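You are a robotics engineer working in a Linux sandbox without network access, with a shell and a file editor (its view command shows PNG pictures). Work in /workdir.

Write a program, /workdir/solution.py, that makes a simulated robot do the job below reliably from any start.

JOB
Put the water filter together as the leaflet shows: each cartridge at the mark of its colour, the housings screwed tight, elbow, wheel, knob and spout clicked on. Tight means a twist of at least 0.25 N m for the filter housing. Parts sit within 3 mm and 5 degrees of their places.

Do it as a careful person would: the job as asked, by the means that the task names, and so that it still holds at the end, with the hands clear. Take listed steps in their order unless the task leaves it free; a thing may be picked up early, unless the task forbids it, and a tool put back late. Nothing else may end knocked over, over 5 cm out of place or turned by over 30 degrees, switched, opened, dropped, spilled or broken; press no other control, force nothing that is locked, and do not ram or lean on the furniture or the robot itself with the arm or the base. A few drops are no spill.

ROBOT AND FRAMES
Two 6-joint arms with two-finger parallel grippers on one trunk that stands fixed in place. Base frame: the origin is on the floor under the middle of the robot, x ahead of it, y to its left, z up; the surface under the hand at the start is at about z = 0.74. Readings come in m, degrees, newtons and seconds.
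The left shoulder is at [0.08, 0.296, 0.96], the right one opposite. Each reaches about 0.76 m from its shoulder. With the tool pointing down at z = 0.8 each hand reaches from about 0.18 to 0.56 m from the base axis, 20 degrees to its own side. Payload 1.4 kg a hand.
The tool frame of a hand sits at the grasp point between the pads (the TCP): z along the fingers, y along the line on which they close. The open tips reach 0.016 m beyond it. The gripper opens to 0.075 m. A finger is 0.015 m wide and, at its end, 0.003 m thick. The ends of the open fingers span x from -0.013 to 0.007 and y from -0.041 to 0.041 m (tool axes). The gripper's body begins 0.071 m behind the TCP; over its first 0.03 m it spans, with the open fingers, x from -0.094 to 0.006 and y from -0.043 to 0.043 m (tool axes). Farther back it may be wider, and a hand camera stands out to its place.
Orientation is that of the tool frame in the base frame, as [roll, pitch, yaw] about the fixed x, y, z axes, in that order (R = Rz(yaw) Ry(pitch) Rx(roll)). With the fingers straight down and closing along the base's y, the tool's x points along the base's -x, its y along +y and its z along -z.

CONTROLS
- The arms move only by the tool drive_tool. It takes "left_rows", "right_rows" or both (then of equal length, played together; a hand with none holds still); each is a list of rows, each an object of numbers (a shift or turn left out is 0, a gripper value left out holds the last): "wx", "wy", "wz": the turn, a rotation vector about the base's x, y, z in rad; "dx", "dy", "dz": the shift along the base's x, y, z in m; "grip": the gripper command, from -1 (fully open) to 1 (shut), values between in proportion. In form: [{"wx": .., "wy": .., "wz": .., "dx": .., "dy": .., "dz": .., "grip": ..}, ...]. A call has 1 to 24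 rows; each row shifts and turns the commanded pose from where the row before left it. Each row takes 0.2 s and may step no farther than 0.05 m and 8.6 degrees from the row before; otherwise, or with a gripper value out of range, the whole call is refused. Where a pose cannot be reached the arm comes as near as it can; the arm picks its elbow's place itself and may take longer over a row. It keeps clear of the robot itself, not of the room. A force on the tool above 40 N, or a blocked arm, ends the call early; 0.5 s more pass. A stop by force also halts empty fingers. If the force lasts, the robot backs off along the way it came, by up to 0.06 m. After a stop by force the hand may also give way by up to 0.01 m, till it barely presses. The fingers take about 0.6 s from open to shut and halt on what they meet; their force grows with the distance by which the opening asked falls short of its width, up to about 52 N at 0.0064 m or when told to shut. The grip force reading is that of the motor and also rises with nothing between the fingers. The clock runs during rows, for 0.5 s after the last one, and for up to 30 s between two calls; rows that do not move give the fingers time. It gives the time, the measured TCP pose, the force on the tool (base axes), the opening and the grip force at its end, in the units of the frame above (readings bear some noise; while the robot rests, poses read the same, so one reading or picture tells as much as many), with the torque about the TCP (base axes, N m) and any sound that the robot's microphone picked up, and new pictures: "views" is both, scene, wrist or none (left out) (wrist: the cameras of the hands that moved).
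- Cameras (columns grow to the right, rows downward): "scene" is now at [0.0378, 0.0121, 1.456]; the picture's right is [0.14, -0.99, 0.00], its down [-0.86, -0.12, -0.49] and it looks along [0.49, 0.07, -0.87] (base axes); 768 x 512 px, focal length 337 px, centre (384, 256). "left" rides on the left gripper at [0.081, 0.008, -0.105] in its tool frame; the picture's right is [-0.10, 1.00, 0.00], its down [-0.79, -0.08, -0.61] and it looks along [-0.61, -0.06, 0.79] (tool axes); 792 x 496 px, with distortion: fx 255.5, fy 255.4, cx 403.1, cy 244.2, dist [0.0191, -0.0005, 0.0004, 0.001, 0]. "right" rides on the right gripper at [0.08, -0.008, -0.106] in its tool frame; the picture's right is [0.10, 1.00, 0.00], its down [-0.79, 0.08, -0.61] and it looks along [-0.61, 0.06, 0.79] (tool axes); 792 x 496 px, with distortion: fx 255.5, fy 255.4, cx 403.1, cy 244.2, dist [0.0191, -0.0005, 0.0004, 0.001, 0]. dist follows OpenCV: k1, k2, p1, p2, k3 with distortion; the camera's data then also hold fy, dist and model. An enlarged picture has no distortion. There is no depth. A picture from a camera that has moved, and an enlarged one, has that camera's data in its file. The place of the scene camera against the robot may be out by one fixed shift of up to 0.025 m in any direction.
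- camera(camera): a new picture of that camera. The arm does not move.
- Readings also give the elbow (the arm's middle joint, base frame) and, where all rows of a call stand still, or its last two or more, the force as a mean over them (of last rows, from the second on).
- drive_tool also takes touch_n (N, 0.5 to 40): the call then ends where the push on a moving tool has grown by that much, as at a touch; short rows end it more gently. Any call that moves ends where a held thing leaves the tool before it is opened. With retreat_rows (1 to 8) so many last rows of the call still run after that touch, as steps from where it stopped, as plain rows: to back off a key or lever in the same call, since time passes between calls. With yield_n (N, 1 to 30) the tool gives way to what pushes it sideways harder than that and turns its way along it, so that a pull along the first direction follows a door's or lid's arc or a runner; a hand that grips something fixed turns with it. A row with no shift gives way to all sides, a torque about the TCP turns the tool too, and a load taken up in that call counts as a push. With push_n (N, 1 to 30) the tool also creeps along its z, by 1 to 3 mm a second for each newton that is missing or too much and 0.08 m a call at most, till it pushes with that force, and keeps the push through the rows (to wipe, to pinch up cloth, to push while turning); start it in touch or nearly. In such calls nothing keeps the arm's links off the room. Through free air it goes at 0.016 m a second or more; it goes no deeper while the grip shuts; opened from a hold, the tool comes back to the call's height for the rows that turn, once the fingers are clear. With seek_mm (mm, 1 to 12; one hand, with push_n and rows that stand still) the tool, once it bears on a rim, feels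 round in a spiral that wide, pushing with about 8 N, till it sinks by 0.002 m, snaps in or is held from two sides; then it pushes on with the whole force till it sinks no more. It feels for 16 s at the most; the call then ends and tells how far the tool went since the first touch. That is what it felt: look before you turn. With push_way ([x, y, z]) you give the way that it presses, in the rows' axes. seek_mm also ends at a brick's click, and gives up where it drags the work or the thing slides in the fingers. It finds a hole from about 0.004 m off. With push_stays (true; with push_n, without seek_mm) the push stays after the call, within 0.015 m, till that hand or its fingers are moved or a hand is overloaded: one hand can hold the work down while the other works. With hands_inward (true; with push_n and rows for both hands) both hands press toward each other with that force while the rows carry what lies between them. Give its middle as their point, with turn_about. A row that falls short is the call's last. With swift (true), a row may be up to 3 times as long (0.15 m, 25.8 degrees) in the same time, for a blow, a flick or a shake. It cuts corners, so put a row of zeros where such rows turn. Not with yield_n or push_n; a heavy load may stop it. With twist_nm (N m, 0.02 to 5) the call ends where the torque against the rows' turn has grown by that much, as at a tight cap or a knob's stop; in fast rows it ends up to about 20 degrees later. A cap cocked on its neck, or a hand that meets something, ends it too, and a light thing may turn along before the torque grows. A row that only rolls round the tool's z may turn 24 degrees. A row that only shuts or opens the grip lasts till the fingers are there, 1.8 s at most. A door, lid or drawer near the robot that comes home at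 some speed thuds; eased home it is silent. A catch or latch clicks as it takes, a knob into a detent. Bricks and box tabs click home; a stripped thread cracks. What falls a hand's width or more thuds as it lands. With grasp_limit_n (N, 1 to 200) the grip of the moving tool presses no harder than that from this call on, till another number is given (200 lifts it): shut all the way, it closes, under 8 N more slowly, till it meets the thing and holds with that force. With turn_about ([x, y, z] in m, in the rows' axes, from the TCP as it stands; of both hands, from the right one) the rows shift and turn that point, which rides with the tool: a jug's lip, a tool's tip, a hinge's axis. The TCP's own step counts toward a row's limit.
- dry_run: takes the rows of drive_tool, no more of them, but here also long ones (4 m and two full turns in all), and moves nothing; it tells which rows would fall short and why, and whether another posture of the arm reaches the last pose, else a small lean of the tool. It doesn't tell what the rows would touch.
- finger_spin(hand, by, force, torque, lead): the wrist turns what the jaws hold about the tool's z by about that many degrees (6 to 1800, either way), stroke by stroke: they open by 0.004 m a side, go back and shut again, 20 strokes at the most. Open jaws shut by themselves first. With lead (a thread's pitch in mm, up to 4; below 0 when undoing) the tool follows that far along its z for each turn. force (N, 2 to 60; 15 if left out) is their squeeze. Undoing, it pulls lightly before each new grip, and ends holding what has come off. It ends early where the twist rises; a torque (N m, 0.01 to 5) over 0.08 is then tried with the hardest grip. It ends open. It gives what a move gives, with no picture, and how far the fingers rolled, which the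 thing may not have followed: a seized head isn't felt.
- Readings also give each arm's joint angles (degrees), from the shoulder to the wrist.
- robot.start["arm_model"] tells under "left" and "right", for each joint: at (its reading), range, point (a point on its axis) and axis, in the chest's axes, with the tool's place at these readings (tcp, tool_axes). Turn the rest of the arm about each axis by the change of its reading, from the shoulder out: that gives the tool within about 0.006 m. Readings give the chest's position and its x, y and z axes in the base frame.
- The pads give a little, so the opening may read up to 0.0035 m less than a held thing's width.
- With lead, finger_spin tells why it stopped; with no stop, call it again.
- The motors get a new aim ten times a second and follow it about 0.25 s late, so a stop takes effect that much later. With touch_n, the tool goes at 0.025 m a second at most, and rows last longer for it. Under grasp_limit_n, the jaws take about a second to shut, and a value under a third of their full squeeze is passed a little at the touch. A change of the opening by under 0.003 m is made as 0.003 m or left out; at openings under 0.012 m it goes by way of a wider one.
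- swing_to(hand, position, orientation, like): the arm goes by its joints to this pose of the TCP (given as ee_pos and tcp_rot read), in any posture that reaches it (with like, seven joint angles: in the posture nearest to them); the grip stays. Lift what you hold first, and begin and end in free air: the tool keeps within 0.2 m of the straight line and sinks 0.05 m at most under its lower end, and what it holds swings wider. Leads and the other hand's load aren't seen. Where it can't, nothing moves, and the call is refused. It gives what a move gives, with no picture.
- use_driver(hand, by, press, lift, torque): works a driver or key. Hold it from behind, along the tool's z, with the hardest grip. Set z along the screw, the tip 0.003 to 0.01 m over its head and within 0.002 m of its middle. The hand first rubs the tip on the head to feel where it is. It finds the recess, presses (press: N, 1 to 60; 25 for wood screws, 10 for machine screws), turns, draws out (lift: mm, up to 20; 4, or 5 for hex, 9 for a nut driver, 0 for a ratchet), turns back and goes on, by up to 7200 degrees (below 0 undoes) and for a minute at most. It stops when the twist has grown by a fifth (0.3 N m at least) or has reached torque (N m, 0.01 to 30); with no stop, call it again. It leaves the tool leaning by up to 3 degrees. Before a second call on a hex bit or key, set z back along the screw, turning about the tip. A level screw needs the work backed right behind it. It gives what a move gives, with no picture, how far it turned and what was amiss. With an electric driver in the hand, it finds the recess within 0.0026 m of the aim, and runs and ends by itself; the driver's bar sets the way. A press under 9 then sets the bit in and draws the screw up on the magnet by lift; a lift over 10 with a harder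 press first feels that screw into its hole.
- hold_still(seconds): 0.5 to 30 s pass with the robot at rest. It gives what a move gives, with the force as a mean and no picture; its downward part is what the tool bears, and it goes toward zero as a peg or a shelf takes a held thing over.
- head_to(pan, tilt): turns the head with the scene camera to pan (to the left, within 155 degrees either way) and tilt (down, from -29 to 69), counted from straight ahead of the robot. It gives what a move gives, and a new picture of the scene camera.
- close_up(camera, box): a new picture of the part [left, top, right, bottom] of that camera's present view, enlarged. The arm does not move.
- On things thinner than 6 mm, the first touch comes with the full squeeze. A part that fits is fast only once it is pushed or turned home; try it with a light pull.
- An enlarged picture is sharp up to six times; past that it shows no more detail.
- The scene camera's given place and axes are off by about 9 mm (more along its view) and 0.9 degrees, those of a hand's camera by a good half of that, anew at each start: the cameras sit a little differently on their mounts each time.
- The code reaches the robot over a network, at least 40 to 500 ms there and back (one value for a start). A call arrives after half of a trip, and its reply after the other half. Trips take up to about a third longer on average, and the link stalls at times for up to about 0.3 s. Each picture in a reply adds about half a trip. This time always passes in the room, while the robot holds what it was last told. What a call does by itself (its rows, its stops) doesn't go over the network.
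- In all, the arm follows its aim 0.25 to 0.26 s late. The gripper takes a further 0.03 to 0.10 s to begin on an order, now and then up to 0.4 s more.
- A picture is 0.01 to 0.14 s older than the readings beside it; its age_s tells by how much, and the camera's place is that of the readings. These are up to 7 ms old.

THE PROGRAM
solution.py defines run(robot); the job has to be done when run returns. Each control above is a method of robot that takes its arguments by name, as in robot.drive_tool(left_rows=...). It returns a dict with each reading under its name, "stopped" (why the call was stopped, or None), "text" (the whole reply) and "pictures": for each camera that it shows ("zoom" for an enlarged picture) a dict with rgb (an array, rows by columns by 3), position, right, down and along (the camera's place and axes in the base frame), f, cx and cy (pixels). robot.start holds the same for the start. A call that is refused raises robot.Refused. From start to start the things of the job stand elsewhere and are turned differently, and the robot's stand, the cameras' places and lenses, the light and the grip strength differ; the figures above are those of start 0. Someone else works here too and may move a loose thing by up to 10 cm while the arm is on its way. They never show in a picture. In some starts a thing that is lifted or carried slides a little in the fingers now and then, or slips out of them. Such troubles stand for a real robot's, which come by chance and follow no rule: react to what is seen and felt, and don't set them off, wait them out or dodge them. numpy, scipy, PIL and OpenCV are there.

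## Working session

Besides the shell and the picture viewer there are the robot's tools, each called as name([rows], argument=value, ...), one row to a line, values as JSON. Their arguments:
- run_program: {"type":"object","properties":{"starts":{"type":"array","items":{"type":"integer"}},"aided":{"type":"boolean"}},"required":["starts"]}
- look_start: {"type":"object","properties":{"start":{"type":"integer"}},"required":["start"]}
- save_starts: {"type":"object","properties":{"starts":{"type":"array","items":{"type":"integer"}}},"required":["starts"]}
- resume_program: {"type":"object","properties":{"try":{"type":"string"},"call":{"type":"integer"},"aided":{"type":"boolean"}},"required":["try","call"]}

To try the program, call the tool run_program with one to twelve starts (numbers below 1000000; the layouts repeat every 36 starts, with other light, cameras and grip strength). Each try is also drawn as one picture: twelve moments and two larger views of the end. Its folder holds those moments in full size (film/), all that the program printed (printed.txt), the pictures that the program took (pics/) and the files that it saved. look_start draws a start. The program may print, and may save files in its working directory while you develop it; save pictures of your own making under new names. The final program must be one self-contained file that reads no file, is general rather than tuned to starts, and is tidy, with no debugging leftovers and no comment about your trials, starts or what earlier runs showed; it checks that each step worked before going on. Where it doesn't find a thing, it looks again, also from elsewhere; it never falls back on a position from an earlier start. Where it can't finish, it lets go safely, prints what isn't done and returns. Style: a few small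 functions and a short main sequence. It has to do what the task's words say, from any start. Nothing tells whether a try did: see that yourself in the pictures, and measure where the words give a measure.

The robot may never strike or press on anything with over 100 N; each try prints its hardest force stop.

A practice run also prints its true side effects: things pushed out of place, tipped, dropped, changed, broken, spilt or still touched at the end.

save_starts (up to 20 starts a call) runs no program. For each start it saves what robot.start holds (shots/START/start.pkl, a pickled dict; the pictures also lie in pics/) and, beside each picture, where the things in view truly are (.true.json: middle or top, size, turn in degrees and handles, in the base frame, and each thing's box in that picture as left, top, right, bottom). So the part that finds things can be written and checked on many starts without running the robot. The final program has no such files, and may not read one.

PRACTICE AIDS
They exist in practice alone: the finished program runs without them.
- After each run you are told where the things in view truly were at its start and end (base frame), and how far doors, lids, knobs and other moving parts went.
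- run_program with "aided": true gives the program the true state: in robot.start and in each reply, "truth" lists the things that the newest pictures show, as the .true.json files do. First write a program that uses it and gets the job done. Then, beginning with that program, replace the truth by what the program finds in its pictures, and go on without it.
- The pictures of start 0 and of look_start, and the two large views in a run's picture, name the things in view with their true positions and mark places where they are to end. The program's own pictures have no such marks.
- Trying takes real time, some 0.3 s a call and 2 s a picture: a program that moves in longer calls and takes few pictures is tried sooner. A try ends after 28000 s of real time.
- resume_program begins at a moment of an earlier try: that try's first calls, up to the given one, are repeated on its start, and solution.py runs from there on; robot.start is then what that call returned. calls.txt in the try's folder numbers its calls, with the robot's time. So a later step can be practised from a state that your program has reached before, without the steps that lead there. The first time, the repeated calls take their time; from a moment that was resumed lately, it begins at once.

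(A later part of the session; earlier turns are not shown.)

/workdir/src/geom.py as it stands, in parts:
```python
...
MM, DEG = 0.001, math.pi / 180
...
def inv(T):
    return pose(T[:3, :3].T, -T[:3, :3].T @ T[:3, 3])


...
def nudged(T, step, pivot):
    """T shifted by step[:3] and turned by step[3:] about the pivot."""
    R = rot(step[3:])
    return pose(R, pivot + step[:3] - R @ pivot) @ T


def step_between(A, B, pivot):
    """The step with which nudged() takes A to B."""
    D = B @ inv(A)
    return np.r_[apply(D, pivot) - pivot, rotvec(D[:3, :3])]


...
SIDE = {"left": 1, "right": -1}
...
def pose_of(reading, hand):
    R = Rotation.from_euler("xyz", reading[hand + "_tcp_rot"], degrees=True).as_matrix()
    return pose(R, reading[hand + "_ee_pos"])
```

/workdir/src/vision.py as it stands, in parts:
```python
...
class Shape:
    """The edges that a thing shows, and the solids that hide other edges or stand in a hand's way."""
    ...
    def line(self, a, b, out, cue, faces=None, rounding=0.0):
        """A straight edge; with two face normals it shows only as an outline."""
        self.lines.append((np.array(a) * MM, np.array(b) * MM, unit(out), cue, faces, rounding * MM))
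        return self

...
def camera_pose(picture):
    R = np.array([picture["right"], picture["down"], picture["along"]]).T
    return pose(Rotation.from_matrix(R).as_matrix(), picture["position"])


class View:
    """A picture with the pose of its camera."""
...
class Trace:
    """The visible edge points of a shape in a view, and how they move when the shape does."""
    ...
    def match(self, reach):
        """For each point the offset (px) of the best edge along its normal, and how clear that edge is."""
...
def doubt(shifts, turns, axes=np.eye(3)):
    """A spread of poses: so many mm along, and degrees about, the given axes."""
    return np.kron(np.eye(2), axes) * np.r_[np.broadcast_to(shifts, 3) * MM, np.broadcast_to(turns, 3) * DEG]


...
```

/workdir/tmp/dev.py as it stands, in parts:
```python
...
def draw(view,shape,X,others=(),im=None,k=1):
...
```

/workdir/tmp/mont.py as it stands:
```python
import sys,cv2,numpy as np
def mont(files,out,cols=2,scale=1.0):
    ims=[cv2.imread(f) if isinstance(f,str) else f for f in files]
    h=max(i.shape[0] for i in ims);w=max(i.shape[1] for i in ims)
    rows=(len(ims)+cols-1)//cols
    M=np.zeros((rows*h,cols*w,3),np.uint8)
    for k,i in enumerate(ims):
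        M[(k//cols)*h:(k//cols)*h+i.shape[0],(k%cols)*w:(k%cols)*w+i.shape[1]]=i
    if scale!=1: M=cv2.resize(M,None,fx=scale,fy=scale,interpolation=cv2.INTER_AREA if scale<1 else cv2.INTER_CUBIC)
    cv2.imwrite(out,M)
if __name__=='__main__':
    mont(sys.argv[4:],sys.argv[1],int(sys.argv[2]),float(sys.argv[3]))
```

View /workdir/tmp/m.png

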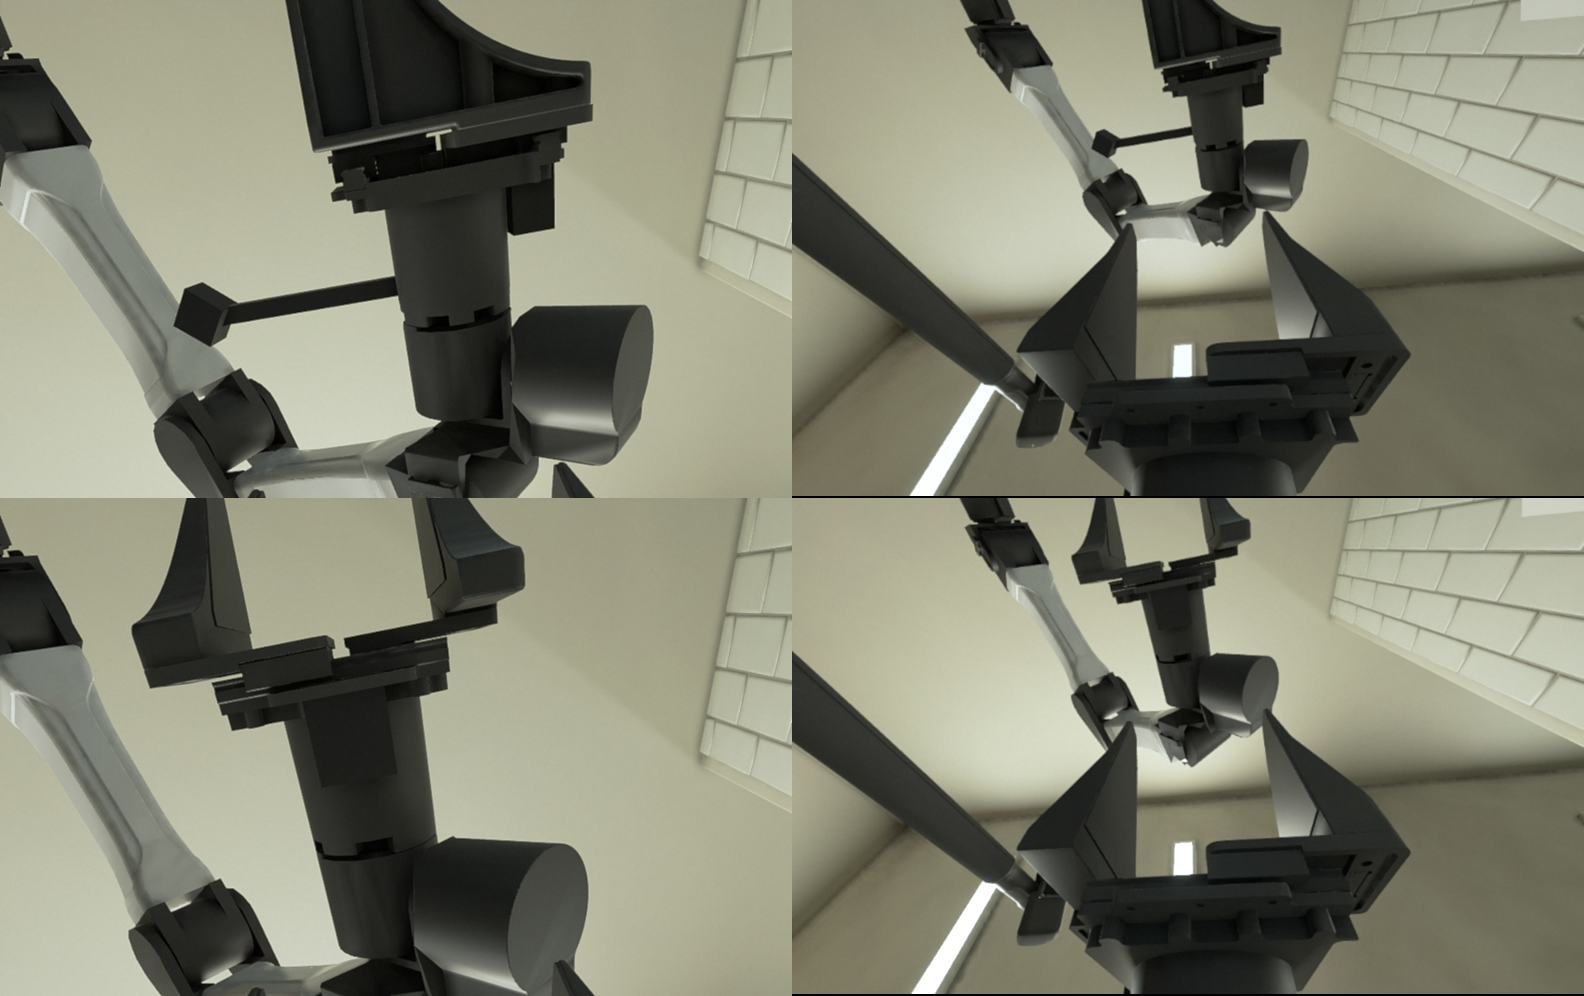

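```bash
cd /workdir; cat > tmp/t8.py <<'E'
exec(open('/workdir/tmp/dev.py').read())
from scipy.optimize import least_squares
groups=[]
for s in (3,5,8):
    LOG=pickle.load(open(f'/workdir/runs/008_start{s}/log.pkl','rb'));G={'left':[],'right':[]}
    for name,k,r in LOG:
        if 'left_ee_pos' in r: last=r
        if name=='close_up' and k['box'][1]==150:
            h=k['camera'];p=r['pictures']['zoom'];G[h].append((View(p,inv(pose_of(last,h))@camera_pose(p)),last[h+'_gripper_width']/MM))
    groups+=list(G.values())
for s in range(36):
    st=pickle.load(open(f'/workdir/shots/{s}/start.pkl','rb'))
    if s in(3,5,8): continue
    for h in SIDE:
        p=st['pictures'][h];groups.append([(View(p,inv(pose_of(st,h))@camera_pose(p)),75)])
ZO=[15,8,-2,-10,-20,-30,-40];XI=[-2,-6,-11,-17,-25,-35,-47]
P0=dict(xo=5.,tz=16.,yi=0.,ys=0.);P0.update({f't{i}':t for i,t in enumerate([2.5,4.5,6.5,9.5,14,18,22])});P0.update({f'z{i}':t for i,t in enumerate([16,16,14,7,-2,-9,-18])})
def fshape(D,w):
    s=Shape()
    for g in (1,-1):
        O=[(D['xo'],g*(w/2+D[f't{i}']),z) for i,z in enumerate(ZO)]
        I=[(x,g*(w/2+D['yi']+D['ys']*x/-50),D[f'z{i}']) for i,x in enumerate(XI)]
        for a,b in zip(O,O[1:]): s.line(a,b,(0,g,0),DARK)
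        for a,b in zip(I,I[1:]): s.line(a,b,(0,-g,0),DARK)
        s.line((D['xo'],g*(w/2+0.4),D['tz']),(D['xo'],g*(w/2+2),D['tz']),(1,0,1),DARK)
    return s
D=dict(P0);keys=list(D);piv=np.zeros(3);sp=doubt(3,0.4);P=np.linalg.inv(sp@sp.T)
Xs=[Fit(fshape(D,75),np.eye(4),[g[0][0]],piv,sp).X for g in groups]
for reach in (14,12,10,8,6,4,3,3,2,2,2):
    H=np.eye(len(keys))/3**2;gg=-(np.array([D[k]-P0[k] for k in keys]))/9;keep=[];sh=[]
    for G,X in zip(groups,Xs):
        J=[];Jd=[];o=[];c=[]
        for v,w in G:
            t=Trace(v,fshape(D,w),X,[],piv);a,b=t.match(reach if len(G)>1 else max(2,reach/2));jd=np.zeros((len(a),len(keys)))
            if len(G)>1:
              for j,k in enumerate(keys):
                t2=Trace(v,fshape({**D,k:D[k]+.01},w),X,[],piv)
                if len(t2.uv)==len(t.uv): jd[:,j]=((t2.uv-t.uv)*t.normal).sum(1)/.01
            J.append(t.J);Jd.append(jd);o.append(a);c.append(b)
        J,Jd,o,c=np.vstack(J),np.vstack(Jd),np.concatenate(o),np.concatenate(c)
        w=c/(1+(o/(0.5*reach))**2)**2
        Ai=np.linalg.inv(J.T@(J*w[:,None])+P);Bm=J.T@(Jd*w[:,None]);b=J.T@(w*o)-P@step_between(np.eye(4),X,piv)
        H+=Jd.T@(Jd*w[:,None])-Bm.T@Ai@Bm;gg+=Jd.T@(w*o)-Bm.T@Ai@b;keep.append((Ai,Bm,b));sh.append(np.mean((abs(o)<1.3)&(c>.3)))
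    dd=np.linalg.solve(H,gg)
    for j,k in enumerate(keys):D[k]+=dd[j]
    Xs=[nudged(X,Ai@(b-Bm@dd),piv) for X,(Ai,Bm,b) in zip(Xs,keep)]
print({k:round(float(v),1) for k,v in D.items()});print(np.array(sh))
S=np.array([step_between(np.eye(4),X,piv) for X in Xs])/np.r_[[MM]*3,[DEG]*3];ok=np.array(sh)>0.75
print(S[:6]);print(ok.sum(),'mean',S[ok].mean(0),'sd',S[ok].std(0),'L',S[ok&(np.arange(72)%2==0)].mean(0))
mont([draw(v,fshape(D,w),X) for G,X in list(zip(groups,Xs))[1:3] for v,w in G],'/workdir/tmp/m.png',3,0.8)
E
python3 tmp/t8.py
```

```text
{'xo': 6.2, 'tz': 21.2, 'yi': -0.8, 'ys': 2.9, 't0': 3.7, 't1': 5.1, 't2': 6.6, 't3': 9.1, 't4': 13.4, 't5': 17.6, 't6': 21.8, 'z0': 19.2, 'z1': 17.9, 'z2': 13.8, 'z3': 9.7, 'z4': 0.8, 'z5': -10.9, 'z6': -24.8}
[0.92 0.94 0.97 0.88 0.87 0.89 1.   1.   0.95 1.   1.   1.   0.99 0.99 1.   1.   0.95 0.99 0.96 0.97 1.   0.98 1.   0.97 1.   1.   0.98 1.   1.   0.97 1.   1.   1.   0.95 1.   0.98 0.99 0.95 1.
 0.97 0.95 1.   1.   0.95 1.   0.98 0.97 1.   1.   0.94 1.   0.97 0.98 0.98 0.98 0.92 1.   0.97 1.   0.97 0.98 0.98 1.   1.   1.   1.   1.   1.   0.53 1.   1.   1.  ]
[[ -2.58   1.03  -3.58   0.26  -0.28  -0.09]
 [ -0.78  -1.33   1.73   0.32  -0.16  -0.19]
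 [ -2.29  -3.05  -8.86   0.6   -0.57   0.39]
 [  4.75  10.35  -0.09  -0.16   0.14  -0.11]
 [ -0.67   6.66 -12.83  -0.14  -0.47   0.02]
 [  1.52   4.74  -2.86   0.19  -0.3   -0.46]]
71 mean [-0.44  1.14 -6.78 -0.01 -0.17 -0.02] sd [4.77 3.6  5.32 0.25 0.16 0.18] L [-1.4   0.96 -7.09  0.03 -0.19  0.06]
```

View /workdir/tmp/m.png

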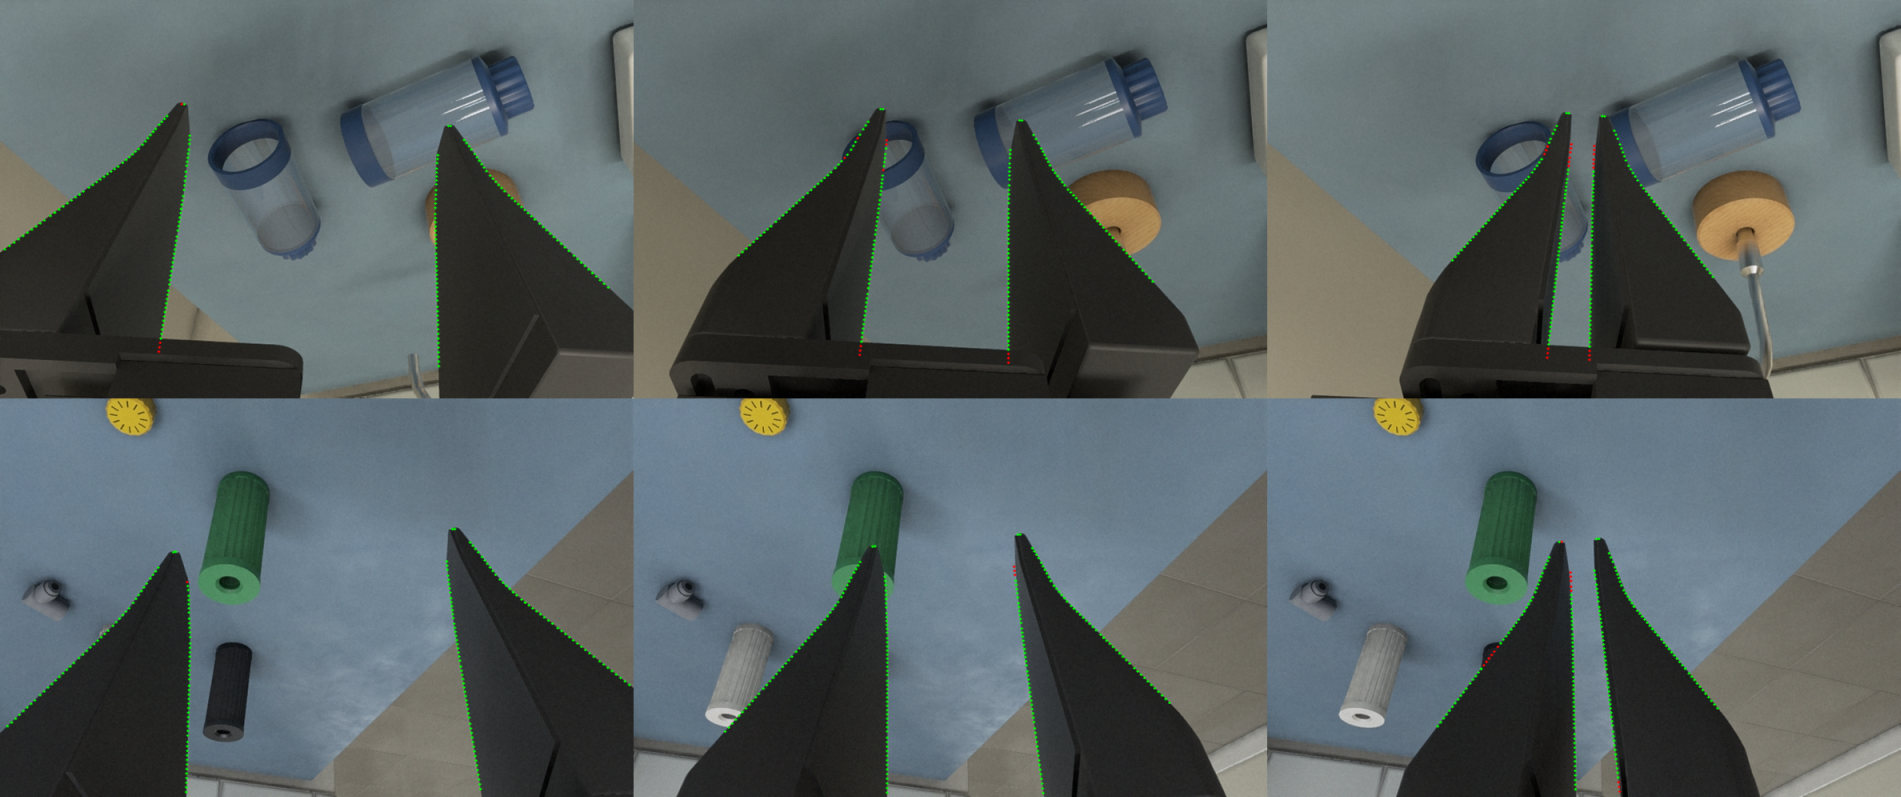

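```bash
cd /workdir && ls && cat src/geom.py
```

```text
exp
kin.py
pics
runs
shots
solution.py
src
start0
tmp
import math

import cv2
import numpy as np
from scipy.spatial import ConvexHull
from scipy.spatial.transform import Rotation

# ---------------------------------------------------------------- geometry

UP = np.array([0.0, 0.0, 1.0])
MM, DEG = 0.001, math.pi / 180


def norm(v):
    return np.linalg.norm(v, axis=-1)


def unit(v):
    v = np.asarray(v, float)
    return v / (norm(v)[..., None] + 1e-12)


def rot(w):
    return cv2.Rodrigues(np.asarray(w, float))[0]


def rotvec(R):
    return Rotation.from_matrix(R).as_rotvec()


def rx(a):
    c, s = math.cos(a), math.sin(a)
    return np.array([[1, 0, 0], [0, c, -s], [0, s, c]])


def ry(a):
    c, s = math.cos(a), math.sin(a)
    return np.array([[c, 0, s], [0, 1, 0], [-s, 0, c]])


def rz(a):
    c, s = math.cos(a), math.sin(a)
    return np.array([[c, -s, 0], [s, c, 0], [0, 0, 1]])


def pose(R=np.eye(3), p=(0, 0, 0)):
    T = np.eye(4)
    T[:3, :3], T[:3, 3] = R, p
    return T


def shift(x, y, z):
    return pose(p=(x, y, z))


def inv(T):
    return pose(T[:3, :3].T, -T[:3, :3].T @ T[:3, 3])


def apply(T, points):
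    return np.asarray(points) @ T[:3, :3].T + T[:3, 3]


def nudged(T, step, pivot):
    """T shifted by step[:3] and turned by step[3:] about the pivot."""
    R = rot(step[3:])
    return pose(R, pivot + step[:3] - R @ pivot) @ T


def step_between(A, B, pivot):
    """The step with which nudged() takes A to B."""
    D = B @ inv(A)
    return np.r_[apply(D, pivot) - pivot, rotvec(D[:3, :3])]


def wrap(a):
    return (a + math.pi) % (2 * math.pi) - math.pi


def bearing(v):
    return math.atan2(v[1], v[0])


def turn_onto(a, b):
    """The shortest rotation that takes direction a to direction b."""
    a, b = unit(a), unit(b)
    axis = np.cross(a, b)
    return rot(unit(axis) * math.atan2(norm(axis), a @ b))


def tool_axes(heading, lean=0.0):
    """Fingers down and closing level, their tips leaning towards the heading, away from the camera."""
    return rz(heading) @ ry(-lean) @ np.diag([-1.0, 1.0, -1.0])


# ---------------------------------------------------------------- arm kinematics

SIDE = {"left": 1, "right": -1}
UPPER, FORE, FORE_BEND = 0.264, math.hypot(0.245, 0.06), math.atan2(0.06, 0.245)
WRIST, HAND = 0.074, np.array([0.044, 0.0, 0.1663])
TOOL0 = np.array([[0.0, 0, 1], [0, 1, 0], [-1, 0, 0]])
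Q_LOW = np.radians([-140, -88, 2, -88, -88, -118])
Q_HIGH = np.radians([140, 118, 175, 88, 88, 118])


def forward(hand, q):
    """The tool's pose, and a point and the axis of each joint."""
    A = rz(q[0])
    foot = np.array([0.06, 0.3 * SIDE[hand], 0.96])
    shoulder = foot + 0.02 * A[:, 0]
    elbow = shoulder + A @ ry(q[1]) @ [0, 0, UPPER]
    B = A @ ry(q[1] + q[2] - math.pi / 2)
    wrist = elbow + B @ [0.245, 0, 0.06]
    C = B @ ry(q[3])
    cross = wrist + WRIST * C[:, 0]
    R = C @ rz(q[4]) @ rx(q[5]) @ TOOL0
    points = np.array([foot, shoulder, elbow, wrist, cross, cross])
    return pose(R, cross + R @ HAND), points, np.array([UP, A[:, 1], A[:, 1], A[:, 1], C[:, 2], R[:, 2]])


def inverse(hand, T):
    """Joint angles for a tool pose (elbow up), or None beyond the arm's length."""
    R = T[:3, :3]
    w = T[:3, 3] - R @ HAND - [0.06, 0.3 * SIDE[hand], 0.96]
    a = bearing(w)
    M = rz(-a) @ R @ TOOL0.T
    pitch = math.atan2(-M[2, 0], M[0, 0])
    r = math.hypot(w[0], w[1]) - 0.02 - WRIST * math.cos(pitch)
    z = w[2] + WRIST * math.sin(pitch)
    k = (r * r + z * z - UPPER ** 2 - FORE ** 2) / (2 * UPPER * FORE)
    if abs(k) > 1:
        return None
    bend = math.acos(k)
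    q1 = math.atan2(r, z) - math.atan2(FORE * math.sin(bend), UPPER + FORE * k)
    q2 = bend + FORE_BEND
    return np.array([a, q1, q2, wrap(pitch - q1 - q2 + math.pi / 2),
                     math.asin(max(-1.0, min(1.0, M[1, 0]))), math.atan2(-M[1, 2], M[1, 1])])


def margin(q):
    """How far (rad) the nearest joint is from its stop, or the elbow from straight."""
    if q is None:
        return -1.0
    return min((q - Q_LOW).min(), (Q_HIGH - q).min(), (q[2] - FORE_BEND) * 0.5 - 0.08)


def pose_of(reading, hand):
    R = Rotation.from_euler("xyz", reading[hand + "_tcp_rot"], degrees=True).as_matrix()
    return pose(R, reading[hand + "_ee_pos"])
```

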